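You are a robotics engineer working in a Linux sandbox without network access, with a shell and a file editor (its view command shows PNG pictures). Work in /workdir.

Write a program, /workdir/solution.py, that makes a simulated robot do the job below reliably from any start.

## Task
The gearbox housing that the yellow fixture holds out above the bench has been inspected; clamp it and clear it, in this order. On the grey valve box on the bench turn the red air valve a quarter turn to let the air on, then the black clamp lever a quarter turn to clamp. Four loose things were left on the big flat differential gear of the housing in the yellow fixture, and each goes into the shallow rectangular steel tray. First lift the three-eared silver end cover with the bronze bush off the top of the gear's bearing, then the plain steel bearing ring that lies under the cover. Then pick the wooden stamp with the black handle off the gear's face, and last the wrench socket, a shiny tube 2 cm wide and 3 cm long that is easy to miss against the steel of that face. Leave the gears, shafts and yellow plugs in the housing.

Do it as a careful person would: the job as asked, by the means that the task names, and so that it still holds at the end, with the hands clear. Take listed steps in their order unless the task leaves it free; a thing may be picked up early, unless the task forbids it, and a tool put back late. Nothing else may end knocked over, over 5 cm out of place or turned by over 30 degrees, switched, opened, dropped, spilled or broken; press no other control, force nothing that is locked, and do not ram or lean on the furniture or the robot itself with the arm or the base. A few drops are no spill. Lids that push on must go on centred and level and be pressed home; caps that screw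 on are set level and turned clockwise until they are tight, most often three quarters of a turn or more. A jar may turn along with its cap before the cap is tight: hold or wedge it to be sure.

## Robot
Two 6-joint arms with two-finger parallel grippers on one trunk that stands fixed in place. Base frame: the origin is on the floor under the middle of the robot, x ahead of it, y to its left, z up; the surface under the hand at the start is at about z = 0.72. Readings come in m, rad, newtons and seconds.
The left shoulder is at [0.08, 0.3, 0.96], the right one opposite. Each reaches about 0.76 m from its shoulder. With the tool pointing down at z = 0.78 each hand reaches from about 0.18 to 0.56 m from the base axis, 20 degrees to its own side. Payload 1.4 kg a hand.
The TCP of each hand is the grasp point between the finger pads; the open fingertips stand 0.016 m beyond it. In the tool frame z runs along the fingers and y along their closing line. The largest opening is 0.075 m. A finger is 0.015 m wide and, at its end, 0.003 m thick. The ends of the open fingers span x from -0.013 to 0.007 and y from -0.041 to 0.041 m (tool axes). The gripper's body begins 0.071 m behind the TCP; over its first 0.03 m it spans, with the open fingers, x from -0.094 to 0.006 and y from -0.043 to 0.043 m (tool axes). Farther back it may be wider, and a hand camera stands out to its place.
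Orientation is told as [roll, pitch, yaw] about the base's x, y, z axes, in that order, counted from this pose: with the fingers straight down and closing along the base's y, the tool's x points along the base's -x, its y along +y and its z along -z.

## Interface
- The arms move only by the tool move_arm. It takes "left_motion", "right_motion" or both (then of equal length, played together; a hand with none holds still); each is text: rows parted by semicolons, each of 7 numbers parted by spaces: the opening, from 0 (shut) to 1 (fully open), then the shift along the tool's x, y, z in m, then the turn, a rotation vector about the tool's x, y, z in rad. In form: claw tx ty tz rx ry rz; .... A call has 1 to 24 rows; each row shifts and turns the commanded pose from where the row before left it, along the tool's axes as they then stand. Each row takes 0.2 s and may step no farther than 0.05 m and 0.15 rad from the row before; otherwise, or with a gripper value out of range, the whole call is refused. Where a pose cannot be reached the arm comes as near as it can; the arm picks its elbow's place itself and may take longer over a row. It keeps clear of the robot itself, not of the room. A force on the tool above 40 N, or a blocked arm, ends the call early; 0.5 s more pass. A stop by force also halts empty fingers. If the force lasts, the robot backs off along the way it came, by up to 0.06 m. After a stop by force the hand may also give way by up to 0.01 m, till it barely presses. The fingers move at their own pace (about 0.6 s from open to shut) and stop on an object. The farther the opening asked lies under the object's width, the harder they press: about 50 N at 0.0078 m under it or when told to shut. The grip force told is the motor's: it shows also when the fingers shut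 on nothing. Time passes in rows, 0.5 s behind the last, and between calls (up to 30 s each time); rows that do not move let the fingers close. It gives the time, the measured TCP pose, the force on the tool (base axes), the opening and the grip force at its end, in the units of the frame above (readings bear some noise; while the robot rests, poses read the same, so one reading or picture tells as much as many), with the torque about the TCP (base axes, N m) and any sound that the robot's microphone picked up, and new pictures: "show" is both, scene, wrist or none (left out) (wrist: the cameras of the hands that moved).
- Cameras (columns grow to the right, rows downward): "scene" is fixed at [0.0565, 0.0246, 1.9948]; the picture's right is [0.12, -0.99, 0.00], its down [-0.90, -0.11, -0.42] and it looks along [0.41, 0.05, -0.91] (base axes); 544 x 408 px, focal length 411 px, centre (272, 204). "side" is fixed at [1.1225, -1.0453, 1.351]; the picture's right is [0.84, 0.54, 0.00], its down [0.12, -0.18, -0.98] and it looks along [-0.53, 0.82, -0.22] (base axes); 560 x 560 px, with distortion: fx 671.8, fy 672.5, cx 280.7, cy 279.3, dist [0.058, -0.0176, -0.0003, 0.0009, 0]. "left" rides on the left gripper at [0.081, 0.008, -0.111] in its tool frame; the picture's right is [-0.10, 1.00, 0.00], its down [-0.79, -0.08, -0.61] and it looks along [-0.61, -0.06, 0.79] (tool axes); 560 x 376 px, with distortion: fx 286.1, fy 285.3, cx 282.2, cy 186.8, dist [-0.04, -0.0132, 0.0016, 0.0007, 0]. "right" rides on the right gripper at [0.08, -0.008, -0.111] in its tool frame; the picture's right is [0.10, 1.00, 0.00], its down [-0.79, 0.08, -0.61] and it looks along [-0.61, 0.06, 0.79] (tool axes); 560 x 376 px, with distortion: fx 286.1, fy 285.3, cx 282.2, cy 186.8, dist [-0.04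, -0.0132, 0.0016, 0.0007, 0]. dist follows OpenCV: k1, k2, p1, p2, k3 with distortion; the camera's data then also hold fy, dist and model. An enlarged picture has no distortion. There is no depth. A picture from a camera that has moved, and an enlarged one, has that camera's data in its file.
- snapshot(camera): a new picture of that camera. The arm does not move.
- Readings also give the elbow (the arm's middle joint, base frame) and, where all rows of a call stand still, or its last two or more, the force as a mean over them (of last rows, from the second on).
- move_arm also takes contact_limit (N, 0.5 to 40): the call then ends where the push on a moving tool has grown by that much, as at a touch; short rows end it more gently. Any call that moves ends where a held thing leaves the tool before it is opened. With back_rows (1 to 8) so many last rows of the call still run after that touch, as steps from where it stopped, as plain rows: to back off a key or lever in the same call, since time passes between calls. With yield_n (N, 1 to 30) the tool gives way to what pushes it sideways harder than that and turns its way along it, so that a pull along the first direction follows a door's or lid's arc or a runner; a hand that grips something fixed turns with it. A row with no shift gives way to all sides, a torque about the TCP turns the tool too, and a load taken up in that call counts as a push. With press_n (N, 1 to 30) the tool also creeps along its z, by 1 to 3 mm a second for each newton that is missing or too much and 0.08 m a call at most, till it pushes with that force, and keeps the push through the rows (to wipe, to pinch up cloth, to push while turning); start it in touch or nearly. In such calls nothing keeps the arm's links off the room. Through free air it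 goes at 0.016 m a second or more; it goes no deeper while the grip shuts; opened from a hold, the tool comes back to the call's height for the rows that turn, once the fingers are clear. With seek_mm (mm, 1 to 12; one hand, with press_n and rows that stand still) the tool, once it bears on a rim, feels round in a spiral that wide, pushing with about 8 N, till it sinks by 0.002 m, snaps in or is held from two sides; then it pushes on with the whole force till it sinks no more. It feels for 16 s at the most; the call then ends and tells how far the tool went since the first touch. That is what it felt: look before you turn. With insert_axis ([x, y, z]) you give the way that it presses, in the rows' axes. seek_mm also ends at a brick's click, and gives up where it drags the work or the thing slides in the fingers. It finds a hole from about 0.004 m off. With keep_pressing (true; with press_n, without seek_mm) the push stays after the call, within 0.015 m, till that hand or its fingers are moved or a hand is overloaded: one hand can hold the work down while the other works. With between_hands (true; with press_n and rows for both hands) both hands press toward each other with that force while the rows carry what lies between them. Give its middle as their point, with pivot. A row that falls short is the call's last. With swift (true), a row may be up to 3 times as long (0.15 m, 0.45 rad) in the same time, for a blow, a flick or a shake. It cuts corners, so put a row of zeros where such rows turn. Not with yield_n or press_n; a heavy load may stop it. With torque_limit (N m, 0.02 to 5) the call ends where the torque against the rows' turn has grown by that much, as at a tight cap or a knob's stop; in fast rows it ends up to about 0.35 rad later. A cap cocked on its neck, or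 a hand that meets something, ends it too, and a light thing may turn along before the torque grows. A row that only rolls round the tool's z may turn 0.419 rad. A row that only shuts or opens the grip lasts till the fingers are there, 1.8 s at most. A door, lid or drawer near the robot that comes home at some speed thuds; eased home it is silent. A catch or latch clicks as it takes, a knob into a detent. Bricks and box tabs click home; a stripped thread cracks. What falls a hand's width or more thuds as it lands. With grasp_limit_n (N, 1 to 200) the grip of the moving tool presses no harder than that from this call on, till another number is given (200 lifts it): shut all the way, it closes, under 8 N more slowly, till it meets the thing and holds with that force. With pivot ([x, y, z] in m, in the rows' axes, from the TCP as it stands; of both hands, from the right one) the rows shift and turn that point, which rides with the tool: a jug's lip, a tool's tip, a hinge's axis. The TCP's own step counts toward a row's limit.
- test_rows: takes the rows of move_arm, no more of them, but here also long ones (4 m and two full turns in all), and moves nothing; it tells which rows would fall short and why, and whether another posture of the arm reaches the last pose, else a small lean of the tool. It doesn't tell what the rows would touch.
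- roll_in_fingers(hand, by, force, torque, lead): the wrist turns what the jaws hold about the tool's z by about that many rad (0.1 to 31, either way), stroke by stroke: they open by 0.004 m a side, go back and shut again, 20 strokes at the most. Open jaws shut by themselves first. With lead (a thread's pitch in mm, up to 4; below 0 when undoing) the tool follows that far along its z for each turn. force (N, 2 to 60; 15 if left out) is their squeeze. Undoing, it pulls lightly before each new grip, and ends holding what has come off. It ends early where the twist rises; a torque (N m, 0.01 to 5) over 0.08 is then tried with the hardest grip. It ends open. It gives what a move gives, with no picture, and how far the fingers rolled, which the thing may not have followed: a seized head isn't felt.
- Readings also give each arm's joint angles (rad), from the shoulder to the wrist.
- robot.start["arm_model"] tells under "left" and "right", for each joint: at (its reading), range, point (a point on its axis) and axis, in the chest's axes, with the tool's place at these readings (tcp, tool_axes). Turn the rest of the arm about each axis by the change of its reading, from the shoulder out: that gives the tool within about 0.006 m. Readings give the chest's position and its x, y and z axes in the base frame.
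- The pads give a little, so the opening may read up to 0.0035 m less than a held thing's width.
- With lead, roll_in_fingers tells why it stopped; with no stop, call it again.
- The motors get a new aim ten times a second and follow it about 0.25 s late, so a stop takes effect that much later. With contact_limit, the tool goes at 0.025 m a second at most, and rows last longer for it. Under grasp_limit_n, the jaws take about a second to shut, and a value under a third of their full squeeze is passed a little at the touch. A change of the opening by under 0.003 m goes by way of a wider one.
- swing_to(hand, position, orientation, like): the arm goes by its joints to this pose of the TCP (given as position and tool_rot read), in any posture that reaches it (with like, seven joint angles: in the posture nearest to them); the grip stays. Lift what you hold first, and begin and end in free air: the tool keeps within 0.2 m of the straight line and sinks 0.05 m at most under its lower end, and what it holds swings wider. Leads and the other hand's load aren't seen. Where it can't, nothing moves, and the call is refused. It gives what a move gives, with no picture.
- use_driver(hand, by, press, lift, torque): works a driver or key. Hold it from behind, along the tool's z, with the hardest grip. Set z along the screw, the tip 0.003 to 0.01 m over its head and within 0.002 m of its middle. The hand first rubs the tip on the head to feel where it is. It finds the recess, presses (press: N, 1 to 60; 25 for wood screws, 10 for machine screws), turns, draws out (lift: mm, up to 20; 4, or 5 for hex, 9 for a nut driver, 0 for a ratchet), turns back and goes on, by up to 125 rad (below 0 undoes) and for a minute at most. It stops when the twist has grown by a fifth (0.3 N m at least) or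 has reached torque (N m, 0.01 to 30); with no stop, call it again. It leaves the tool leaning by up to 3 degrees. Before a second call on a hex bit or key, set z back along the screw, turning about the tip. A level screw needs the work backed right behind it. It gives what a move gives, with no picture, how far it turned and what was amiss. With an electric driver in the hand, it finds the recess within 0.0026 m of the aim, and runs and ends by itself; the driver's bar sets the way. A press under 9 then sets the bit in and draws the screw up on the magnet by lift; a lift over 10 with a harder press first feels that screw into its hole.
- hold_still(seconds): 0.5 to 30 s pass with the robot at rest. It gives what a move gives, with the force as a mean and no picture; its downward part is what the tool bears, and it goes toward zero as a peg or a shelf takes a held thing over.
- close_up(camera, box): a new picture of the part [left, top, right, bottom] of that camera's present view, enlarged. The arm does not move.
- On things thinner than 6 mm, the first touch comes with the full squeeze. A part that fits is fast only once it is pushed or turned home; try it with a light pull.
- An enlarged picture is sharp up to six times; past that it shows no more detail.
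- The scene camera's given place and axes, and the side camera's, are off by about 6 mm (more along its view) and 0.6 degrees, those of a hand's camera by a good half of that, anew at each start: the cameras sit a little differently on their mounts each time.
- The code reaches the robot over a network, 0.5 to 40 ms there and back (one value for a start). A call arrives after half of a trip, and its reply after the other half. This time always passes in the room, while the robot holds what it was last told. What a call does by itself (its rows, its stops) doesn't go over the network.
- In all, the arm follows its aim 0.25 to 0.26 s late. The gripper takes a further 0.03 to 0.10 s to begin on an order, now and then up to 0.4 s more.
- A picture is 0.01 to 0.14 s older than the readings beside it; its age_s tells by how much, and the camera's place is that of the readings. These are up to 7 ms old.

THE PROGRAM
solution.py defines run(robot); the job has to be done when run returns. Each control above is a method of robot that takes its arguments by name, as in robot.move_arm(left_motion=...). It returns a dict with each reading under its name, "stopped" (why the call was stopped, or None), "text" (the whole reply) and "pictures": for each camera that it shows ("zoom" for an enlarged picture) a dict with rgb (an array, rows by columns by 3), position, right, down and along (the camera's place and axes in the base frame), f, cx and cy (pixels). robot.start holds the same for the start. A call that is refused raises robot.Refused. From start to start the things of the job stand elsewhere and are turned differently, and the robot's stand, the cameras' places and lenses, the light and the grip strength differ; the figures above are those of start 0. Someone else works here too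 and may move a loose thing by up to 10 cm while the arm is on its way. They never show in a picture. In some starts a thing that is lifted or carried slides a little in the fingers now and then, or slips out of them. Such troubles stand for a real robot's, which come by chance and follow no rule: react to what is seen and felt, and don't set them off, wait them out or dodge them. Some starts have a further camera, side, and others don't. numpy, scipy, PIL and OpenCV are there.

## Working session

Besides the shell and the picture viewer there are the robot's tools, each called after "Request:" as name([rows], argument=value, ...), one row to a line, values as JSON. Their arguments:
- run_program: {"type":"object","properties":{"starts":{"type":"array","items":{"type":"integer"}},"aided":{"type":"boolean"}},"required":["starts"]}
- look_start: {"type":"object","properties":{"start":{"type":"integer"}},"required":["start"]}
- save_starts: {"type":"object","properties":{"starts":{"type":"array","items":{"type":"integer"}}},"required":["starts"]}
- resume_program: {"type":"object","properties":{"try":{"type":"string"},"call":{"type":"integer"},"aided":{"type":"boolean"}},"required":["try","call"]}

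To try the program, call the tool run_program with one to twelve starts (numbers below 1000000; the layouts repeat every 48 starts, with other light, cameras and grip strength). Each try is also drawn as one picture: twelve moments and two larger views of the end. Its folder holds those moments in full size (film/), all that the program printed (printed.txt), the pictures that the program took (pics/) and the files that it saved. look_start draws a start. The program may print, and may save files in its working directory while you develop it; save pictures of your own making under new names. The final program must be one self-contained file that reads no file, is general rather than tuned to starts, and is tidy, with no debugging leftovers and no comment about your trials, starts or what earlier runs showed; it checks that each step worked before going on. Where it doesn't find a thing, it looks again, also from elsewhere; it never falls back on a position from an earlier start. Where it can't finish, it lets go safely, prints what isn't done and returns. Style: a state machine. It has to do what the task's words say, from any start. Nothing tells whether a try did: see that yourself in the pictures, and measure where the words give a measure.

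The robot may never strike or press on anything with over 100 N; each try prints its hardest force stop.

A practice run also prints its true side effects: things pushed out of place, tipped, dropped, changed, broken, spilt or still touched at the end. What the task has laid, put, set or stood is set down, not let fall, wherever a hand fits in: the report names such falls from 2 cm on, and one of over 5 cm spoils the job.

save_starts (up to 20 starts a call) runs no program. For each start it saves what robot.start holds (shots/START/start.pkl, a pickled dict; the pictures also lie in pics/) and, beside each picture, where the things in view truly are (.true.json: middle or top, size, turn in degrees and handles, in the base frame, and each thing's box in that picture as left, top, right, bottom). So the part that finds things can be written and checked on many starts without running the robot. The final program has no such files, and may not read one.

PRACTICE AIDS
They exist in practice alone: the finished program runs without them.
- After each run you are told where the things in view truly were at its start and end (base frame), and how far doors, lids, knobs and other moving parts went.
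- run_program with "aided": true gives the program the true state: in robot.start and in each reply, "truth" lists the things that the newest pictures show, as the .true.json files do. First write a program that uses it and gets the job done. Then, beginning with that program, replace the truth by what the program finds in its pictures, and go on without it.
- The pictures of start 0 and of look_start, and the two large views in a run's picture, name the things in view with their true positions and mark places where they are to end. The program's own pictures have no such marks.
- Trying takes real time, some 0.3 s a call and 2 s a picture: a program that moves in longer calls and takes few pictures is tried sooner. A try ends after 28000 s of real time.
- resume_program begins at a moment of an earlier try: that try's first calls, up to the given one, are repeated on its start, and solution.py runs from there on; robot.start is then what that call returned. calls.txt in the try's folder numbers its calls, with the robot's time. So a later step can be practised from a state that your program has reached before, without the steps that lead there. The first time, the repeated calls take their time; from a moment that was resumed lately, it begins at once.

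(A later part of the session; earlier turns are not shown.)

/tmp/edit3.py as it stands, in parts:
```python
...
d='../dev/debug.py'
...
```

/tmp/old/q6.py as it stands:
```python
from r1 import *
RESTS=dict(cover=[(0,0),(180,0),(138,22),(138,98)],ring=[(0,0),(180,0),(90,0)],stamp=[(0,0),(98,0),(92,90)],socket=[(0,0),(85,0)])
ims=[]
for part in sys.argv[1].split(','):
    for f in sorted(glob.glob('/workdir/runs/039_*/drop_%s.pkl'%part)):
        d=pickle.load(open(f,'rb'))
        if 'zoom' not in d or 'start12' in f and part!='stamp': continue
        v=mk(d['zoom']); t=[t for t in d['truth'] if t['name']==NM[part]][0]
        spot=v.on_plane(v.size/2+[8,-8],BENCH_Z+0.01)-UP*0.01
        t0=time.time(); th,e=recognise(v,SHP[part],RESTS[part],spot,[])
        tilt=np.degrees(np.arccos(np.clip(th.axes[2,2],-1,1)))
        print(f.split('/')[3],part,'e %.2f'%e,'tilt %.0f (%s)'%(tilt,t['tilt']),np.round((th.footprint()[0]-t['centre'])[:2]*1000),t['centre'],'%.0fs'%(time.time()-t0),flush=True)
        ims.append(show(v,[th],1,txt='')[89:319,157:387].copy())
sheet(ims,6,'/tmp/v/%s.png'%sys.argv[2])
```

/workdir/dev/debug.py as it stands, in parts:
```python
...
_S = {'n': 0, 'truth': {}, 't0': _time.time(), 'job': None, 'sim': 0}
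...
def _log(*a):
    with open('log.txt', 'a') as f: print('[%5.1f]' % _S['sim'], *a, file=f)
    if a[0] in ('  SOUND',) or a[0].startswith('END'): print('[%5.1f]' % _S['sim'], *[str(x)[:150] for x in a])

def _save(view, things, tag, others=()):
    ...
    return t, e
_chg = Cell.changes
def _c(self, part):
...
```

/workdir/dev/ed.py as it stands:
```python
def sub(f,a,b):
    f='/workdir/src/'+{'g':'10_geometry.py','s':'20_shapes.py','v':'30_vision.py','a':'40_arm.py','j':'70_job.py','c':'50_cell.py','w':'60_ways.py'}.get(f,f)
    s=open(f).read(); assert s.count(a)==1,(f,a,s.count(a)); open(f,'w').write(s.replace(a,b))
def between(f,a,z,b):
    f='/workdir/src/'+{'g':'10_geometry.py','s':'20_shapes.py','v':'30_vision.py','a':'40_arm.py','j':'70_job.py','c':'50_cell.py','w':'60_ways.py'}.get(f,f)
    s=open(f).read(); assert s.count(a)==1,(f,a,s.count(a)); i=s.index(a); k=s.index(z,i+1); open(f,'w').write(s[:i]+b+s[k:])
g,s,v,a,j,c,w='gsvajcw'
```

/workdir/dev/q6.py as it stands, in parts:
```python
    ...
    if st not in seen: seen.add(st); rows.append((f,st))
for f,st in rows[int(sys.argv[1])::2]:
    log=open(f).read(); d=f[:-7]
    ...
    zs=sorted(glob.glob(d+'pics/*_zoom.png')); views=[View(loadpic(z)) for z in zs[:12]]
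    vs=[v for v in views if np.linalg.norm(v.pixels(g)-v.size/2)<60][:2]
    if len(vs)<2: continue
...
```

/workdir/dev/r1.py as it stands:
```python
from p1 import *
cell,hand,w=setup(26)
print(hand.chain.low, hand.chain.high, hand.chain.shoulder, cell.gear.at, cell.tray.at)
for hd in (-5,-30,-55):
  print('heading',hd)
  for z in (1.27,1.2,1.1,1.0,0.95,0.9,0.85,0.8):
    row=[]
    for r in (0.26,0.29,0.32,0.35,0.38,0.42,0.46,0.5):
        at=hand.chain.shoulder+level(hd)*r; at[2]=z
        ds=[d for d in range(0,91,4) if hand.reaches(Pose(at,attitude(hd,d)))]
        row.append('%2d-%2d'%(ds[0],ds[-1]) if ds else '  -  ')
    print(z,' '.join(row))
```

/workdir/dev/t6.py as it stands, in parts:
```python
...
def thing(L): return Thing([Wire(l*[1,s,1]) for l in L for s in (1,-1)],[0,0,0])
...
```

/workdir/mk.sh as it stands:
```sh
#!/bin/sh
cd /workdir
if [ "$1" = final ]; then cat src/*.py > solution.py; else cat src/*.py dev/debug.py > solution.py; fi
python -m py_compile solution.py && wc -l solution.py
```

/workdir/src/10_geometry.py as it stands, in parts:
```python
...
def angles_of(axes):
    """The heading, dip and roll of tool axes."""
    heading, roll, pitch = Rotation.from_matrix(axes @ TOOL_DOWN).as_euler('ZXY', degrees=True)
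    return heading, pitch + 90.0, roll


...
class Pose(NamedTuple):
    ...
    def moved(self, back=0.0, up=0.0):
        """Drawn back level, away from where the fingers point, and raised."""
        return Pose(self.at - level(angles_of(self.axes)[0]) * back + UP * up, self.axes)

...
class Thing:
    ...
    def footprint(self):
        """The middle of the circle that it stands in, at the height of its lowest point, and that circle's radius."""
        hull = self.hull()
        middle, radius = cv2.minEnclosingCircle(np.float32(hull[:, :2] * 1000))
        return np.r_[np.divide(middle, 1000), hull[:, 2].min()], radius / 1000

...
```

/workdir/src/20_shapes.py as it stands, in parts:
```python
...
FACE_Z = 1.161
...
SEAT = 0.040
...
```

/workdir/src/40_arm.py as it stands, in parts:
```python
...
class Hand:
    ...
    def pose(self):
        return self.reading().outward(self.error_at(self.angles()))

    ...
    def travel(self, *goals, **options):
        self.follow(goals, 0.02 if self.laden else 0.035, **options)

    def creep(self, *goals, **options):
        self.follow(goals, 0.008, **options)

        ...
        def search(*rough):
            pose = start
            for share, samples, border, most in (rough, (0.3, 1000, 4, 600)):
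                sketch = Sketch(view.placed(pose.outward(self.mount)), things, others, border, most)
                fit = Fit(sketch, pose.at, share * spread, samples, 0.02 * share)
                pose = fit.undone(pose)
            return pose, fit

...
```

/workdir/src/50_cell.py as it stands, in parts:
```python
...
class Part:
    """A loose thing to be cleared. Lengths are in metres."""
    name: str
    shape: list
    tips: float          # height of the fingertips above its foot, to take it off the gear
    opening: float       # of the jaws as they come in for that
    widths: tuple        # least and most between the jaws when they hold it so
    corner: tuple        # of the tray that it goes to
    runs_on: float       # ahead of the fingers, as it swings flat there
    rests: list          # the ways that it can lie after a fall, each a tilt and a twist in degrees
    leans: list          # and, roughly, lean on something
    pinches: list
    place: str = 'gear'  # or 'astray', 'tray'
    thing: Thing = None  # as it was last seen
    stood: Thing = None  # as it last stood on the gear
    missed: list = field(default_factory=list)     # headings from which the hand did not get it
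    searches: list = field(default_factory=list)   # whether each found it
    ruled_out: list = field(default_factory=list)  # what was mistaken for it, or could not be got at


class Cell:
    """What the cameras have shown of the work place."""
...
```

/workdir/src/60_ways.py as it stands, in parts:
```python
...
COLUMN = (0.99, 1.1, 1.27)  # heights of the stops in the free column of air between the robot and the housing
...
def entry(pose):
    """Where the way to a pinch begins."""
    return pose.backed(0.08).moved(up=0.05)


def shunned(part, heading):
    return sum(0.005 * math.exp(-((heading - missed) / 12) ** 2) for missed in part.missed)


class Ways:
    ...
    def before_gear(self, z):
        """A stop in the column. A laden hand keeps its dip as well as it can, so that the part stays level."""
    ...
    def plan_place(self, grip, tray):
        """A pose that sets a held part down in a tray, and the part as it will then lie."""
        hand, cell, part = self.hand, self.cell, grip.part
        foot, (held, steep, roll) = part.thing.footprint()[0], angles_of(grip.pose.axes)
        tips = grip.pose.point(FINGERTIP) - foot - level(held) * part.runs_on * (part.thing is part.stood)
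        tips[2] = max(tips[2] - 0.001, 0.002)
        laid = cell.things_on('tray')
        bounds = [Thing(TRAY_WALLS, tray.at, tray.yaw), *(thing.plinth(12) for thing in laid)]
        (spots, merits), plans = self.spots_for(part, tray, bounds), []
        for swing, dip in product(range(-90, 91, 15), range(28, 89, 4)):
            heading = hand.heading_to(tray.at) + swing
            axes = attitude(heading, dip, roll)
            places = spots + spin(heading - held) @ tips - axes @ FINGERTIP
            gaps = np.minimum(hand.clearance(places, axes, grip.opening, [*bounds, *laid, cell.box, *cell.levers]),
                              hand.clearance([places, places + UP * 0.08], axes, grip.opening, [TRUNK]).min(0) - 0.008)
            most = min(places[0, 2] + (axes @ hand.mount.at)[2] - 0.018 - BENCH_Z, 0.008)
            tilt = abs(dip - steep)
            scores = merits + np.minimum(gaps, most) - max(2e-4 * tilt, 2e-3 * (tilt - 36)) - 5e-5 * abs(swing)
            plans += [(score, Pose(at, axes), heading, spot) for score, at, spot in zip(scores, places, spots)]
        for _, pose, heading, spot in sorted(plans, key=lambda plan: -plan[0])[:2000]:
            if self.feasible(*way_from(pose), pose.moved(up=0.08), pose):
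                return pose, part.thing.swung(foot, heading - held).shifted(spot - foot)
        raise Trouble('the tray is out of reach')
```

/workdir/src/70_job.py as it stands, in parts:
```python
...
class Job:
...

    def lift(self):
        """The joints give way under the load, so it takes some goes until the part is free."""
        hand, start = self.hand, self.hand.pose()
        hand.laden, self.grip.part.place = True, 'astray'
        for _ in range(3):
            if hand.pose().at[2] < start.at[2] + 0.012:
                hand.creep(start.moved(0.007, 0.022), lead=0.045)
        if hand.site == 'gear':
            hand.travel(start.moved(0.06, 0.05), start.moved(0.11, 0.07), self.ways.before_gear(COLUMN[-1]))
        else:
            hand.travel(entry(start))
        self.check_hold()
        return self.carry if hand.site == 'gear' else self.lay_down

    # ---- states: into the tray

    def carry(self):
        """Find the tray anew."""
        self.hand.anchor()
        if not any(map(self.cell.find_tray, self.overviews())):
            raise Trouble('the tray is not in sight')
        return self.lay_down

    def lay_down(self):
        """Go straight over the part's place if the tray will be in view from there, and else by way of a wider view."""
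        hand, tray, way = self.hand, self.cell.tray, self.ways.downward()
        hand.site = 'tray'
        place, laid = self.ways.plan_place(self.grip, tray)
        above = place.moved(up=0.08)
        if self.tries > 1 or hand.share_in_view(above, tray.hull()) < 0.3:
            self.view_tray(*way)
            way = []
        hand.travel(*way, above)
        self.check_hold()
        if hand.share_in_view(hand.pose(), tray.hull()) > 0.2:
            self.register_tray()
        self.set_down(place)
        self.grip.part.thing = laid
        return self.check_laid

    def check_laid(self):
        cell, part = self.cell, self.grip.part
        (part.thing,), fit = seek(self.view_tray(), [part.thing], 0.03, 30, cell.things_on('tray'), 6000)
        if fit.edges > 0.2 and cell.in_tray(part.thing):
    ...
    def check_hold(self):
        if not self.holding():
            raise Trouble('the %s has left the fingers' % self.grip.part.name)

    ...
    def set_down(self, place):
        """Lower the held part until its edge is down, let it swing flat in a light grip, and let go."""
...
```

```bash
cd /workdir/dev; export PYTHONPATH=.:$PYTHONPATH; sed -i 's/<60\]\[:2\]/<130][:2]/; s/^for f,st in rows\[int(sys.argv\[1\])::2\]:/for f,st in (rows[int(sys.argv[1])::2] if len(sys.argv)<3 else [r for r in rows if r[1] in (3003,14,3043,22)]):/' q6.py; python q6.py 0 x; cd ../runs; for r in 059_start3043 059_start13; do echo == $r; sed -n '/DROP/,$p' $r/log.txt | grep -v "drip tray\|jaws\|changes\|TRUTH s\|register\|odd_spot\|inspection" | cut -c1-165 | head -48; done
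```

```text
059_start3043/ cover 0.73 yaw 60 stamp 0.60 off 2
059_start22/ cover 0.48 yaw 60 stamp 0.53 off 2
050_start3003/ cover 0.75 yaw 60 stamp 0.60 off 1
042_start14/ cover 0.78 yaw 60 stamp 0.57 off 1
== 059_start3043
[182.6] DROP bearing ring [ 597.8 -299.4 1245.8]
[183.9] STATE recover bearing ring real 288
[188.9]   move [ 515.6 -289.9 1311. ] dip 15 miss [-3.1  1.3  5.2] lag [-3.2  1.2  5.2] w 0.1 elbow 0.634
[188.9] STATE search bearing ring real 292
[190.5]   move [ 415.4 -310.7 1270. ] dip 30 miss [ 3.2 -1.8 -5.2] lag [ 0.2 -0.6 -0. ] w 0.1 elbow 0.815
[190.5]     TRUTH bearing outer ring [ 618. -301. 1223.] -129.0 tilt 25 [1.199, 1.246]
[193.8]   move [ 365.5 -138.7 1270. ] dip 30 miss [3.7 3.  0.8] lag [3.9 2.5 0.9] w 0.1 elbow 0.902
[196.9]   move [ 262.1  -30.3 1270. ] dip 30 miss [-2.7  0.7 -0.9] lag [ 1.   3.3 -0.1] w 0.1 elbow 0.913
[196.9]   recognise bearing outer ring 36 spot [ 645.3 -306.1 1161. ] foot [ 613.7 -301.3 1161. ] tilt 0 e 0.28
[196.9]   seek bearing outer ring [37] at [ 676.3 -309.1 1194. ] yaw -7 moved [ 8. -3.  0.] e 0.31 t 0.00
[196.9]   seek bearing outer ring [38] at [ 673.  -291.8 1194. ] yaw 18 moved [6.1 6.4 0. ] e 0.28 t 0.00
[196.9]   seek bearing outer ring [39] at [ 665.9 -281.7 1194. ] yaw 40 moved [2.9 9.6 0. ] e 0.29 t 0.00
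[196.9]   seek bearing outer ring [40] at [ 661.5 -278.  1194. ] yaw 59 moved [4.7 8.2 0. ] e 0.31 t 0.00
[196.9]   seek bearing outer ring [41] at [ 652.9 -274.  1194. ] yaw 83 moved [3.6 9.4 0. ] e 0.34 t 0.00
[196.9]   seek bearing outer ring [42] at [ 652.2 -275.4 1194. ] yaw 97 moved [10.9  8.1  0. ] e 0.20 t 0.00
[196.9]   seek bearing outer ring [43] at [ 632.6 -273.9 1194. ] yaw 115 moved [-1.2 12.3  0. ] e 0.16 t 0.00
[196.9]   seek bearing outer ring [44] at [ 618.8 -284.4 1194. ] yaw 139 moved [-8.9  6.9  0. ] e 0.20 t 0.00
[196.9]   seek bearing outer ring [45] at [ 616.7 -301.1 1194. ] yaw 170 moved [-7.  -2.9  0. ] e 0.20 t 0.00
[196.9]   seek bearing outer ring [46] at [ 618.  -302.6 1194. ] yaw 178 moved [-4.3  3.5  0. ] e 0.26 t 0.00
[196.9]   seek bearing outer ring [47] at [ 613.7 -309.7 1194. ] yaw -155 moved [-10.    4.3   0. ] e 0.18 t 0.00
[196.9]   seek bearing outer ring [48] at [ 617.5 -328.7 1194. ] yaw -140 moved [-10.2  -7.8   0. ] e 0.23 t 0.00
[196.9]   seek bearing outer ring [49] at [ 620.6 -331.5 1194. ] yaw -122 moved [-13.2  -5.5   0. ] e 0.26 t 0.00
[196.9]   seek bearing outer ring [50] at [ 647.9 -338.4 1194. ] yaw -93 moved [ 6.6 -9.6  0. ] e 0.29 t 0.00
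[196.9]   seek bearing outer ring [51] at [ 653.5 -336.8 1194. ] yaw -80 moved [ 4.2 -8.1  0. ] e 0.28 t 0.00
[196.9]   seek bearing outer ring [52] at [ 656.4 -336.7 1194. ] yaw -51 moved [ -0.4 -10.7   0. ] e 0.26 t 0.00
[196.9]   seek bearing outer ring [53] at [ 668.6 -325.9 1194. ] yaw -46 moved [ 5.7 -5.   0. ] e 0.21 t 0.00
[196.9]   seek bearing outer ring [54] at [ 672.8 -321.6 1194. ] yaw -24 moved [ 5.8 -7.6  0. ] e 0.25 t 0.00
[196.9] STATE view_gear bearing ring real 317
[209.1]   move [ 415.4 -310.7 1270. ] dip 30 miss [ 1.8 -4.7 -0.9] lag [ 2.9 -1.6 -1. ] w 74.5 elbow 0.841
[209.1]   seek bearing outer ring [55] at [ 642.3 -306.8 1201. ] yaw 0 moved [-2.9 -2.4  0. ] e 0.34 t 0.00
[209.1]   seek bearing outer ring [56] at [ 642.3 -306.8 1201. ] yaw 0 moved [-2.9 -2.4  0. ] e 0.34 t 0.00
[209.1]   seek bearing outer ring [59] at [ 656.9 -307.7 1201. ] yaw 0 moved [11.7 -3.2  0. ] e 0.15 t 0.00
[209.1]   seek bearing outer ring [60] at [ 656.9 -307.7 1201. ] yaw 0 moved [11.7 -3.2  0. ] e 0.15 t 0.00
[209.1] STATE search bearing ring real 330
[216.4]   move [ 365.5 -138.7 1270. ] dip 30 miss [-1.   2.3 -0.4] lag [ 1.8  0.9 -1.6] w 74.5 elbow 0.908
[219.5]   move [ 262.1  -30.3 1270. ] dip 30 miss [1.7 1.4 0.8] lag [ 3.5  2.2 -0.8] w 74.5 elbow 0.955
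[219.5]   recognise bearing outer ring 67 spot [ 645.3 -306.1 1161. ] foot [ 613.4 -301.  1159.8] tilt 2 e 0.27
[219.5]   seek bearing outer ring [68] at [ 675.  -310.5 1194. ] yaw -4 moved [ 6.7 -4.4  0. ] e 0.20 t 0.00
[219.5]   seek bearing outer ring [69] at [ 673.3 -291.9 1194. ] yaw 19 moved [6.3 6.4 0. ] e 0.29 t 0.00
[219.5]   seek bearing outer ring [70] at [ 665.6 -281.3 1194. ] yaw 42 moved [ 2.6 10.1  0. ] e 0.30 t 0.00
[219.5]   seek bearing outer ring [71] at [ 661.8 -278.2 1194. ] yaw 56 moved [5. 8. 0.] e 0.33 t 0.00
[219.5]   seek bearing outer ring [72] at [ 654.5 -274.7 1194. ] yaw 82 moved [5.2 8.8 0. ] e 0.28 t 0.00
[219.5]   seek bearing outer ring [73] at [ 651.2 -273.3 1194. ] yaw 88 moved [ 9.9 10.2  0. ] e 0.34 t 0.00
[219.5]   seek bearing outer ring [74] at [ 635.3 -274.9 1194. ] yaw 125 moved [ 1.4 11.2  0. ] e 0.15 t 0.00
[219.5]   seek bearing outer ring [75] at [ 618.8 -284.  1194. ] yaw 137 moved [-8.9  7.3  0. ] e 0.20 t 0.00
[219.5]   seek bearing outer ring [76] at [ 617.2 -301.5 1194. ] yaw 169 moved [-6.5 -3.3  0. ] e 0.21 t 0.00
[219.5]   seek bearing outer ring [77] at [ 617.5 -301.8 1194. ] yaw -177 moved [-4.8  4.3  0. ] e 0.25 t 0.00
[219.5]   seek bearing outer ring [78] at [ 613.8 -309.9 1194. ] yaw -160 moved [-9.9  4.1  0. ] e 0.17 t 0.00
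== 059_start13
[165.8] DROP bearing ring [ 616.   318.1 1247.6]
[167.2] STATE recover bearing ring real 254
[171.9]   move [ 554.4  370.5 1301.2] dip 8 miss [-5.  -0.4 10.9] lag [-3.6  0.3  4.6] w 0.0 elbow 0.508
[171.9] STATE search bearing ring real 257
[174.2]   move [ 413.8  294.2 1270. ] dip 30 miss [-1.5  0.3  0.7] lag [-5.   0.6  5.2] w 0.0 elbow 0.998
[174.2]     TRUTH bearing outer ring [ 601.  326. 1204.] -90.0 tilt 14 [1.185, 1.224]
[177.1]   move [ 366.2  128.1 1270. ] dip 30 miss [ 5.5 -1.5 -5.5] lag [ 0.6 -0.9 -0.2] w 0.0 elbow 0.979
[180.0]   move [ 266.7   23.2 1270. ] dip 30 miss [-0.1 -1.   1.7] lag [ 0.4 -1.9  1.6] w 0.0 elbow 1.011
[180.0]   recognise bearing outer ring 34 spot [ 643.8  290.2 1161. ] foot [ 631.2  326.9 1165.5] tilt 14 e 0.49
[180.0]   seek bearing outer ring [35] at [ 678.7  287.2 1194. ] yaw 2 moved [11.9 -3.   0. ] e 0.37 t 0.00
[180.0]   seek bearing outer ring [36] at [ 666.5  296.  1194. ] yaw 13 moved [ 1.1 -2.   0. ] e 0.30 t 0.00
[180.0]   seek bearing outer ring [37] at [ 665.2  306.6 1194. ] yaw 27 moved [3.8 1.6 0. ] e 0.36 t 0.00
[180.0]   seek bearing outer ring [38] at [ 662.4  309.1 1194. ] yaw 48 moved [ 7.1 -1.   0. ] e 0.42 t 0.00
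[180.0]   seek bearing outer ring [39] at [ 646.9  317.  1194. ] yaw 72 moved [-0.9  4.1  0. ] e 0.18 t 0.00
[180.0]   seek bearing outer ring [40] at [ 630.1  324.7 1194. ] yaw 96 moved [-9.7 11.9  0. ] e 0.24 t 0.00
[180.0]   seek bearing outer ring [41] at [ 623.2  315.7 1194. ] yaw 121 moved [-9.1  5.6  0. ] e 0.36 t 0.00
[180.0]   seek bearing outer ring [42] at [ 624.6  317.4 1194. ] yaw 136 moved [-1.6 12.4  0. ] e 0.30 t 0.00
[180.0]   seek bearing outer ring [43] at [ 617.1  310.  1194. ] yaw 159 moved [-5.  11.9  0. ] e 0.31 t 0.00
[180.0]   seek bearing outer ring [44] at [ 632.2  288.4 1194. ] yaw 173 moved [11.4 -1.8  0. ] e 0.12 t 0.00
[180.0]   seek bearing outer ring [45] at [ 631.9  285.7 1194. ] yaw -158 moved [9.8 3.4 0. ] e 0.15 t 0.00
[180.0]   seek bearing outer ring [46] at [ 632.2  285.8 1194. ] yaw -153 moved [ 6.  10.3  0. ] e 0.17 t 0.00
[180.0]   seek bearing outer ring [47] at [ 643.9  262.6 1194. ] yaw -126 moved [11.6 -7.7  0. ] e 0.17 t 0.00
[180.0]   seek bearing outer ring [48] at [ 641.3  259.8 1194. ] yaw -99 moved [ 1.5 -7.7  0. ] e 0.20 t 0.00
[180.0]   seek bearing outer ring [49] at [ 648.1  256.4 1194. ] yaw -77 moved [  0.3 -11.1   0. ] e 0.28 t 0.00
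[180.0]   seek bearing outer ring [50] at [ 658.   262.3 1194. ] yaw -57 moved [ 2.7 -7.9  0. ] e 0.23 t 0.00
[180.0]   seek bearing outer ring [51] at [ 658.5  275.4 1194. ] yaw -32 moved [-2.9  0.   0. ] e 0.23 t 0.00
[180.0]   seek bearing outer ring [52] at [ 670.7  287.5 1194. ] yaw -19 moved [5.3 5.2 0. ] e 0.32 t 0.00
[180.0] STATE view_gear bearing ring real 279
[190.8]   move [ 413.8  294.2 1270. ] dip 30 miss [ 2.3  2.7 -0.5] lag [2.7 0.8 1.1] w 75.1 elbow 0.993
[190.8]   seek bearing outer ring [53] at [ 638.8  293.9 1201. ] yaw 0 moved [-4.6  2.9  0. ] e 0.20 t 0.00
[190.8]   seek bearing outer ring [54] at [ 638.8  293.9 1201. ] yaw 0 moved [-4.6  2.9  0. ] e 0.20 t 0.00
[190.8]   seek bearing outer ring [57] at [ 654.6  297.8 1201. ] yaw 0 moved [11.2  6.8  0. ] e 0.26 t 0.00
[190.8]   seek bearing outer ring [58] at [ 654.6  297.8 1201. ] yaw 0 moved [11.2  6.8  0. ] e 0.26 t 0.00
[190.8] STATE search bearing ring real 295
[197.8]   move [ 366.2  128.1 1270. ] dip 30 miss [ 0.  -2.7  0.4] lag [ 2.7 -2.1  1.4] w 75.1 elbow 1.023
[197.8]   recognise bearing outer ring 63 spot [635.1 357.5 720. ] foot [615.5 361.3 718.7] tilt 2 e 0.10
[203.6]   move [ 266.7   23.2 1270. ] dip 30 miss [-1.7  0.9 -0.3] lag [ 1.  -1.3  1.1] w 75.1 elbow 1.016
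[203.6]   recognise bearing outer ring 66 spot [ 643.8  290.2 1161. ] foot [ 631.4  326.6 1164.9] tilt 15 e 0.50
[203.6]   seek bearing outer ring [67] at [ 669.3  286.4 1194. ] yaw -1 moved [ 2.5 -3.8  0. ] e 0.32 t 0.00
[203.6]   seek bearing outer ring [68] at [ 674.6  302.2 1194. ] yaw 13 moved [9.2 4.2 0. ] e 0.29 t 0.00
[203.6]   seek bearing outer ring [69] at [ 664.9  307.7 1194. ] yaw 29 moved [3.5 2.7 0. ] e 0.36 t 0.00
[203.6]   seek bearing outer ring [70] at [ 656.6  316.  1194. ] yaw 52 moved [1.3 5.9 0. ] e 0.45 t 0.00
[203.6]   seek bearing outer ring [71] at [ 641.5  313.4 1194. ] yaw 76 moved [-6.3  0.5  0. ] e 0.15 t 0.00
[203.6]   seek bearing outer ring [72] at [ 638.   322.2 1194. ] yaw 95 moved [-1.8  9.4  0. ] e 0.22 t 0.00
[203.6]   seek bearing outer ring [73] at [ 624.2  318.9 1194. ] yaw 120 moved [-8.1  8.8  0. ] e 0.33 t 0.00
[203.6]   seek bearing outer ring [74] at [ 623.8  316.9 1194. ] yaw 143 moved [-2.3 12.   0. ] e 0.29 t 0.00
[203.6]   seek bearing outer ring [75] at [ 617.4  309.7 1194. ] yaw 159 moved [-4.8 11.7  0. ] e 0.33 t 0.00
[203.6]   seek bearing outer ring [76] at [ 632.1  288.6 1194. ] yaw -166 moved [11.3 -1.6  0. ] e 0.16 t 0.00
```

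```bash
cd /workdir/runs; python - <<'E'
import glob,re,collections
tot=0; rows=[]
for f in sorted(glob.glob('0*/log.txt')):
    n=int(f[:3])
    if n<30: continue
    t=open(f).read(); L=t.split('\n'); tot+=1; state=None; t0=None
    try: M=open(f[:-7]+'moves.txt').read().split('\n')
    except: M=[]
    for l in L:
        m=re.search(r'\[ *([\d.]+)\] STATE (\w+) (.*) real',l)
        if m:
            state=m.groups()
            if state[1]=='lift': t0=float(m[1])
        m=re.search(r'\[ *([\d.]+)\] TROUBLE.*(left the tool|has left the fingers)',l)
        if m:
            pos=[re.search(r'cmd \[([^\]]*)\]',x)[1] for x in M if x.startswith('[%5.1f]'%float(m[1]))]
            p=open(f[:-7]+'printed.txt').read() if glob.glob(f[:-7]+'printed.txt') else ''
            print(f[:-8],state[1:],'%.1fs after lift'%(float(m[1])-t0),pos[-1:] ,'DROPTEST' if 'DROP' in t else '', re.findall(r'All done|Not done.*|RECOVERED',p)[:1])
print(tot)
E
```

```text
034_start4 ('lift', 'bearing ring') 6.0s after lift [' 459.1  301.9 1271.2']  ['Not done: the bearing ring.']
038_start107 ('lift', 'end cover') 5.9s after lift [' 443.1  299.2 1312.8']  ['Not done: the end cover.']
038_start61 ('lay_down', 'bearing ring') 29.3s after lift ['345.1 109.6 753.6']  []
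039_start28 ('lift', 'end cover') 5.1s after lift [' 445.2  260.9 1320.9']  ['Not done: the end cover.']
039_start5 ('lift', 'bearing ring') 4.6s after lift [' 568.5  312.5 1274.6']  ['Not done: the bearing ring.']
042_start10 ('lay_down', 'end cover') 12.8s after lift ['370.3 200.7 946.6'] DROPTEST ['Not done: the end cover, the bearing ring.']
043_start52 ('lay_down', 'end cover') 14.1s after lift ['403.7 191.9 949.6']  ['Not done: the end cover.']
046_start26 ('lay_down', 'bearing ring') 11.3s after lift ['342.1 186.5 930.3']  ['Not done: the bearing ring.']
051_start3009 ('lift', 'end cover') 1.9s after lift [' 689.1  243.2 1218.5']  ['Not done: the end cover, the bearing ring, the stamp, the socket.']
051_start3015 ('lay_down', 'bearing ring') 15.1s after lift ['310.8 139.9 938.8']  ['All done']
056_start3038 ('lay_down', 'bearing ring') 16.1s after lift ['403.1 221.6 972.2']  ['All done']
056_start3039 ('lay_down', 'end cover') 15.1s after lift ['402.1 232.7 982.3']  ['All done']
056_start3039 ('lay_down', 'bearing ring') 15.7s after lift ['397.9 231.8 962.4']  ['All done']
056_start3043 ('lift', 'bearing ring') 6.2s after lift [' 562.9 -292.  1307.4']  ['Not done: the bearing ring, the stamp, the socket.']
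058_start0 ('lay_down', 'end cover') 13.6s after lift [' 367.9  270.3 1025.3'] DROPTEST ['RECOVERED']
058_start5 ('lay_down', 'end cover') 13.9s after lift ['371.6 166.9 965.9'] DROPTEST ['RECOVERED']
058_start7 ('lay_down', 'end cover') 11.4s after lift [' 388.6  303.7 1195.1']  ['Not done: the end cover, the bearing ring, the stamp, the socket.']
129
```

```bash
cd /workdir/runs; for r in 059_start11 059_start8; do echo == $r; sed -n '/DROP/,$p' $r/log.txt | grep -v "drip tray\|jaws\|changes\|register\|odd_spot\|seek insp\|1194\. \]\|aim" | sed -n '/STATE view_astray/,$p' | cut -c1-150 | sed 's/ lag \[[^]]*\]//' | head -$([ $r = 059_start11 ] && echo 24 || echo 75); done
```

```text
== 059_start11
[187.5] STATE view_astray bearing ring real 302
[199.7]   move [ 395.8  295.8 1270. ] dip 30 miss [1.8 3.  0.5] w 75.0 elbow 0.934
[202.9]   move [ 494.   292.5 1272.6] dip 20 miss [-1.4 -1.6  1.8] w 75.0 elbow 0.965
[202.9]   seek bearing outer ring [55] at [ 602.5  288.9 1190.1] yaw 180 moved [ 5.7 -1.9 -3.9] e 0.75 t 0.00
[202.9]   plan_pinch [ 593.1  284.4 1195. ] [ 38.5   5.  -25.1] local [ 0. -0.  8.] opening 75 merit -5.1
[202.9] STATE pinch bearing ring real 324
[212.8]   move [ 528.9  237.1 1251.3] dip 5 miss [ 0.  -3.   0.4] w 75.0 elbow 1.332
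[214.3]   move [ 536.9  243.  1200.6] dip 5 miss [-3.5  5.5  2.7] w 75.0 elbow 1.553
[214.3]   seek bearing outer ring [56] at [ 601.   294.9 1193. ] yaw 180 moved [-1.4  6.   3. ] e 0.45 t 0.00
[217.6]   move [ 559.6  266.7 1201.2] dip 5 miss [ 4.4 -2.3 -4. ] w 75.0 elbow 1.52
[217.6]   seek bearing outer ring [57] at [ 596.9  291.9 1190.5] yaw 180 moved [-4.1 -3.  -2.6] e 0.38 t 0.00
[220.5]   move [ 567.5  272.6 1197.4] dip 5 miss [0.8 0.6 0.9] w 75.0 elbow 1.508
[221.9]   move [ 581.1  282.7 1196.1] dip 5 miss [-1.5  0.4 -1.8] w 75.0 elbow 1.454
[226.9]   move [ 587.6  287.4 1195.4] dip 5 miss [ 1.8 -0.6 -0.8] w 75.0 elbow 1.445
[228.3] STATE lift bearing ring real 346
[229.8]   move [ 580.8  283.3 1218.5] dip 5 miss [-3.  -1.2 13.2] w 67.7 elbow 1.368
[231.0]   move [ 580.8  283.3 1218.5] dip 5 miss [-2.6  0.3  5.9] w 67.7 elbow 1.353
[236.5]   heard heard: thud
[236.5]   move [ 395.8  295.8 1270. ] dip 10 miss [-0.3  1.5 -2.5] w 65.8 elbow 1.583
[236.5] STATE carry bearing ring real 357
[236.5]     TRUTH bearing outer ring [ 400.  299. 1270.] -137.0 tilt 24 [1.243, 1.297]
[236.5]     TRUTH inspection stamp [369. 120. 740.] 62.0 tilt 105 [0.707, 0.773]
[236.5]     TRUTH socket [ 566.  342. 1175.] -88.0 tilt 0 [1.161, 1.189]
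[236.5] STATE lay_down bearing ring real 360
== 059_start8
[199.9] STATE view_astray bearing ring real 317
[211.7]   move [ 349.5  270.9 1270. ] dip 30 miss [3.7 0.5 0.5] w 74.9 elbow 1.058
[215.0]   move [ 446.9  257.1 1272.6] dip 20 miss [ 3.8 -0.4 -2.6] w 74.9 elbow 1.185
[215.0]   seek bearing outer ring [54] at [ 553.9  242.9 1189.3] yaw -171 moved [ 4.9 -2.3 -4.7] e 0.79 t 0.00
[215.0]   plan_pinch [ 543.9  239.  1194.1] [ 31.4   5.  -21.2] local [-0.  0.  8.] opening 75 merit -3.5
[215.0] STATE pinch bearing ring real 336
[224.9]   move [ 474.6  199.7 1250.6] dip 5 miss [-2.9 -1.  -0.8] w 74.9 elbow 1.524
[226.4]   move [ 483.2  204.6 1199.8] dip 5 miss [-2.5  2.7  2.8] w 74.9 elbow 1.768
[226.4]   seek bearing outer ring [55] at [ 542.8  243.5 1189.9] yaw -171 moved [-11.1   0.6   0.6] e 0.34 t 0.00
[229.4]   move [ 498.1  220.  1198. ] dip 5 miss [ 2.1 -0.4 -0.4] w 74.9 elbow 1.777
[229.4]   seek bearing outer ring [56] at [ 539.4  257.1 1185.8] yaw -171 moved [-3.4 13.6 -4.1] e 0.30 t 0.00
[232.7]   move [ 507.8  241.  1192.7] dip 5 miss [  0.2  -0.  -10. ] w 74.9 elbow 1.785
[237.8]   move [ 522.5  249.4 1191.3] dip 5 miss [3.6 0.8 3.7] w 74.9 elbow 1.791
[242.8]   move [ 529.4  253.3 1190.7] dip 5 miss [ 0.2 -0.7  1. ] w 74.9 elbow 1.785
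[244.4] TROUBLE the fingers did not get the bearing ring
[244.4] STATE recover bearing ring real 375
[249.1]   move [ 462.1  211.  1241.5] dip 4 miss [-2.4  0.3  5.1] w 36.5 elbow 1.684
[249.1] STATE search bearing ring real 382
[251.9]   move [ 349.5  270.9 1270. ] dip 30 miss [ 0.8 -0.5 -4.6] w 36.5 elbow 1.04
[251.9]     TRUTH bearing outer ring [ 558.  234. 1201.] -53.0 tilt 45 [1.172, 1.23]
[251.9]     TRUTH inspection stamp [ 488.  207. 1195.] -91.0 tilt 3 [1.16, 1.23]
[251.9]     TRUTH socket [ 532.  310. 1175.] -87.0 tilt 0 [1.161, 1.189]
[255.5]   move [ 298.9  140.1 1270. ] dip 30 miss [ 2.7 -1.6  1.8] w 36.5 elbow 1.059
[258.7]   move [ 210.9   62.6 1270. ] dip 30 miss [-2.7  0.8 -2.1] w 36.5 elbow 1.026
[258.7]   recognise bearing outer ring 63 spot [ 578.2  246.3 1161. ] foot [ 556.2  217.9 1159.5] tilt 2 e 0.20
[258.7] STATE view_astray bearing ring real 408
[270.5]   move [ 349.5  270.9 1270. ] dip 30 miss [ 3.5 -1.5  2.6] w 74.7 elbow 1.068
[274.0]   move [ 462.1  249.4 1272.6] dip 20 miss [-0.1  0.3 -1.6] w 74.7 elbow 1.138
[274.0]   seek bearing outer ring [83] at [ 564.3  232.5 1193.9] yaw -150 moved [ 0.3 -3.4 -0.1] e 0.56 t 0.00
[274.0]   plan_pinch [ 553.7  228.  1199.8] [ 9.9 20.  23.6] local [0. 0. 8.] opening 75 merit -2.1
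[274.0] STATE pinch bearing ring real 424
[281.8]   move [ 481.5  204.4 1274.9] dip 20 miss [-0.9  0.6 -3.6] w 74.7 elbow 0.859
[283.3]   move [ 490.6  207.3 1221.8] dip 20 miss [-1.4  2.8  4.1] w 74.7 elbow 1.272
[283.3]   seek bearing outer ring [84] at [ 560.   232.9 1194.3] yaw -150 moved [-4.3  0.3  0.4] e 0.60 t 0.00
[286.3]   move [ 513.3  216.5 1212.8] dip 20 miss [ 3.7 -2.2 -0. ] w 74.7 elbow 1.293
[286.3]   seek bearing outer ring [85] at [ 558.6  233.  1193.2] yaw -150 moved [-1.4  0.1 -1. ] e 0.78 t 0.00
[289.4]   move [ 525.4  221.1 1207. ] dip 20 miss [-0.9 -0.9  0.5] w 74.7 elbow 1.299
[290.8]   move [ 540.8  226.1 1201.7] dip 20 miss [ 1.6  0.  -1.4] w 74.7 elbow 1.281
[291.9]   move [ 548.   228.5 1199.2] dip 20 miss [-0.1  0.3  0.4] w 74.7 elbow 1.262
[293.3] STATE lift bearing ring real 441
[294.6]   move [ 541.8  227.2 1221.3] dip 20 miss [-1.   0.4  7.5] w 68.3 elbow 1.143
[298.2]   heard heard: thud, thud, thud, thud
[298.2]   move [ 349.5  270.9 1270. ] dip 21 miss [-3.1  2.3 -0.9] w 68.3 elbow 1.302
[298.2] STATE carry bearing ring real 448
[298.2]     TRUTH bearing outer ring [ 358.  273. 1267.] -67.0 tilt 36 [1.234, 1.301]
[298.2]     TRUTH inspection stamp [-443. 1403.   20.] -85.0 tilt 104 [-0.012, 0.053]
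[298.2]     TRUTH inspection stamp [-443. 1401.   20.] -85.0 tilt 105 [-0.013, 0.053]
[298.2] STATE lay_down bearing ring real 451
[298.2]   plan_place [ 266.2 -157.6  756.5] [-155.    44.    23.6] gap 5.8 local [-30.  40.   4.]
[312.6]   move [ 299.2 -169.6  880. ] dip 46 miss [ 2.4 -8.7 -2.6] w 68.3 elbow 1.78
[312.6]     TRUTH bearing outer ring [ 298. -160.  876.] -119.0 tilt 11 [0.86, 0.892]
[322.0]   move [ 266.2 -157.6  836.5] dip 44 miss [ 0.2  1.4 -0.6] w 68.3 elbow 1.597
[322.0]     TRUTH bearing outer ring [ 261. -159.  830.] 150.0 tilt 27 [0.803, 0.858]
[325.5]   move [ 266.2 -157.6  816.5] dip 44 miss [-2.2  1.5 -1. ] w 68.3 elbow 1.655
[326.9]   move [ 266.2 -157.6  798.8] dip 44 miss [-1.9  2.  -2.2] w 68.3 elbow 1.679
[328.0]   STOP rm can: row 3 (row 3: the arm would meet the robot's body; short by 0.003 m and 0.0 rad)
[328.8]   STOP rm can: row 1 (row 1: the arm would meet the robot's body; short by 0.004 m and 0.0 rad)
[329.7]   STOP rm can: row 2 (row 2: the arm would meet the robot's body; short by 0.008 m and 0.017 rad)
[330.5]   STOP rm can: row 1 (row 1: the arm would meet the robot's body; short by 0.004 m and 0.0 rad)
[331.2]   STOP rm can: row 1 (row 1: the arm would meet the robot's body; short by 0.004 m and 0.0 rad)
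[332.0]   STOP rm can: row 1 (row 1: the arm would meet the robot's body; short by 0.004 m and 0.0 rad)
[332.9]   STOP rm can: row 2 (row 2: the arm would meet the robot's body; short by 0.007 m and 0.017 rad)
[333.9]   STOP rm can: row 2 (row 2: the arm would meet the robot's body; short by 0.004 m and 0.0 rad)
[333.9] TROUBLE the way is beyond the reach of the left arm
[333.9] STATE recover bearing ring real 496
[337.8]   move [ 280.5 -139.8  844.7] dip 43 miss [ 2.5 -2.3 13.2] w 68.3 elbow 1.646
[337.8] STATE carry bearing ring real 501
[353.0]   move [ 349.5  270.9 1270. ] dip 31 miss [ 0.9 -1.   5.9] w 68.3 elbow 1.11
[353.0]     TRUTH bearing outer ring [ 347.  266. 1248.] -65.0 tilt 24 [1.222, 1.275]
[353.0] STATE lay_down bearing ring real 524
[353.0]   plan_place [ 266.2 -157.6  756.5] [-155.    44.    23.6] gap 5.8 local [-30.  40.   4.]
[366.9]   move [ 299.2 -169.7  880. ] dip 46 miss [-1.  -4.4 -2.5] w 68.3 elbow 1.785
[366.9]     TRUTH bearing outer ring [ 287. -161.  862.] -122.0 tilt 9 [0.847, 0.877]
[376.0]   move [ 266.2 -157.6  836.5] dip 44 miss [ 0.7  2.2 -1. ] w 68.2 elbow 1.614
[376.0]     TRUTH bearing outer ring [ 260. -159.  828.] 150.0 tilt 27 [0.8, 0.856]
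```

```bash
cd /workdir/runs; grep -c "robot's body" 04[4-9]*/log.txt 05*/log.txt | grep -v ":0"; cd ../dev; export PYTHONPATH=.:$PYTHONPATH; python - <<'E'
from ed import *
between(j,"    def lift(self):","    # ---- states: into the tray",'''    def lift(self):
        """The joints give way under the load, so it takes some goes until the part is free."""
        hand, part, start = self.hand, self.grip.part, self.hand.pose()
        hand.laden, part.place = True, 'astray'
        for _ in range(3):
            if hand.pose().at[2] < start.at[2] + 0.012:
                hand.creep(start.moved(0.007, 0.022), lead=0.045)
        if hand.site == 'gear':
            sunk = part.stood.at[2] - part.thing.footprint()[0][2]
            way = [start.moved(back, up + sunk) for back, up in ((0.007, 0.022), (0.06, 0.05), (0.11, 0.07))]
            hand.travel(*way[sunk < 0.005:], self.ways.before_gear(COLUMN[-1]))
        else:
            hand.travel(entry(start))
        self.check_hold()
        return self.carry if hand.site == 'gear' else self.lay_down

''')
sub(j,'''        self.set_down(place)
        self.grip.part.thing = laid
''','''        try:
            self.set_down(place)
        except Trouble:
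            self.grip.part.missed.append(angles_of(place.axes)[0])
            raise
        self.grip.part.thing = laid
''')
sub(w,'''            scores = merits + np.minimum(gaps, most) - max(2e-4 * tilt, 2e-3 * (tilt - 36)) - 5e-5 * abs(swing)
''','''            cost = max(2e-4 * tilt, 2e-3 * (tilt - 36)) + 5e-5 * abs(swing) + 3 * shunned(part, heading)
            scores = merits + np.minimum(gaps, most) - cost
''')
sub(c,"# headings from which the hand did not get it","# headings from which taking or laying it failed")
sub('../dev/debug.py',"_chg = Cell.changes","""_lr = Cell.leaning_ring
def _lrr(self, view):
    _S['quiet'] = 1; t, e = _lr(self, view); _S['quiet'] = 0
    _log('  leaning', _save(view, [t], 'leaning %.2f' % e), t.at * 1000, 'e %.2f' % e); return t, e
Cell.leaning_ring = _lrr
_chg = Cell.changes""")
E
cd ..; ./mk.sh; awk 'length>120{print FILENAME": "FNR}' src/*; grep -n "stood" src/*
```

```text
059_start8/log.txt:24
1852 solution.py
src/50_cell.py:35:    stood: Thing = None  # as it last stood on the gear
src/50_cell.py:149:        self.ring.thing = self.ring.stood = ring
src/50_cell.py:150:        self.cover.thing = self.cover.stood = Thing(COVER, cover.at)
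src/50_cell.py:173:                part.thing = part.stood = Thing(SOCKET, at)
src/50_cell.py:183:                part.thing = part.stood = thing
src/50_cell.py:208:        found, most = None, SURE if part.thing is part.stood and not part.searches else 0.37
src/60_ways.py:216:        tips = grip.pose.point(FINGERTIP) - foot - level(held) * part.runs_on * (part.thing is part.stood)
src/70_job.py:195:            sunk = part.stood.at[2] - part.thing.footprint()[0][2]
src/70_job.py:261:        part.place, part.thing = 'gear', part.stood
```

```bash
cd /workdir/dev; export PYTHONPATH=.:$PYTHONPATH; python - <<'E'
from ed import *
between(j,"            sunk = part.stood","        else:\n            hand.travel(entry(start))",'''            sunk = max(FACE_Z + SEAT - part.thing.footprint()[0][2], 0) * (part in self.cell.parts[:2])
            way = [start.moved(back, up + sunk) for back, up in ((0.007, 0.022), (0.06, 0.05), (0.11, 0.07))]
            hand.travel(*way, self.ways.before_gear(COLUMN[-1]))
''')
sub(j,'''"""The joints give way under the load, so it takes some goes until the part is free."""''','''"""The joints give way under the load, so it takes some goes until the part is free.

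        A cover or ring that has sunk off its seat is raised that much more, to pass over the stamp."""''')
E
cd ..; ./mk.sh; sed -n '/def lift/,/def carry/p' src/70_job.py; cp -r src exp/src_060
```

```text
1854 solution.py
    def lift(self):
        """The joints give way under the load, so it takes some goes until the part is free.

        A cover or ring that has sunk off its seat is raised that much more, to pass over the stamp."""
        hand, part, start = self.hand, self.grip.part, self.hand.pose()
        hand.laden, part.place = True, 'astray'
        for _ in range(3):
            if hand.pose().at[2] < start.at[2] + 0.012:
                hand.creep(start.moved(0.007, 0.022), lead=0.045)
        if hand.site == 'gear':
            sunk = max(FACE_Z + SEAT - part.thing.footprint()[0][2], 0) * (part in self.cell.parts[:2])
            way = [start.moved(back, up + sunk) for back, up in ((0.007, 0.022), (0.06, 0.05), (0.11, 0.07))]
            hand.travel(*way, self.ways.before_gear(COLUMN[-1]))
        else:
            hand.travel(entry(start))
        self.check_hold()
        return self.carry if hand.site == 'gear' else self.lay_down

    # ---- states: into the tray

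    def carry(self):
```

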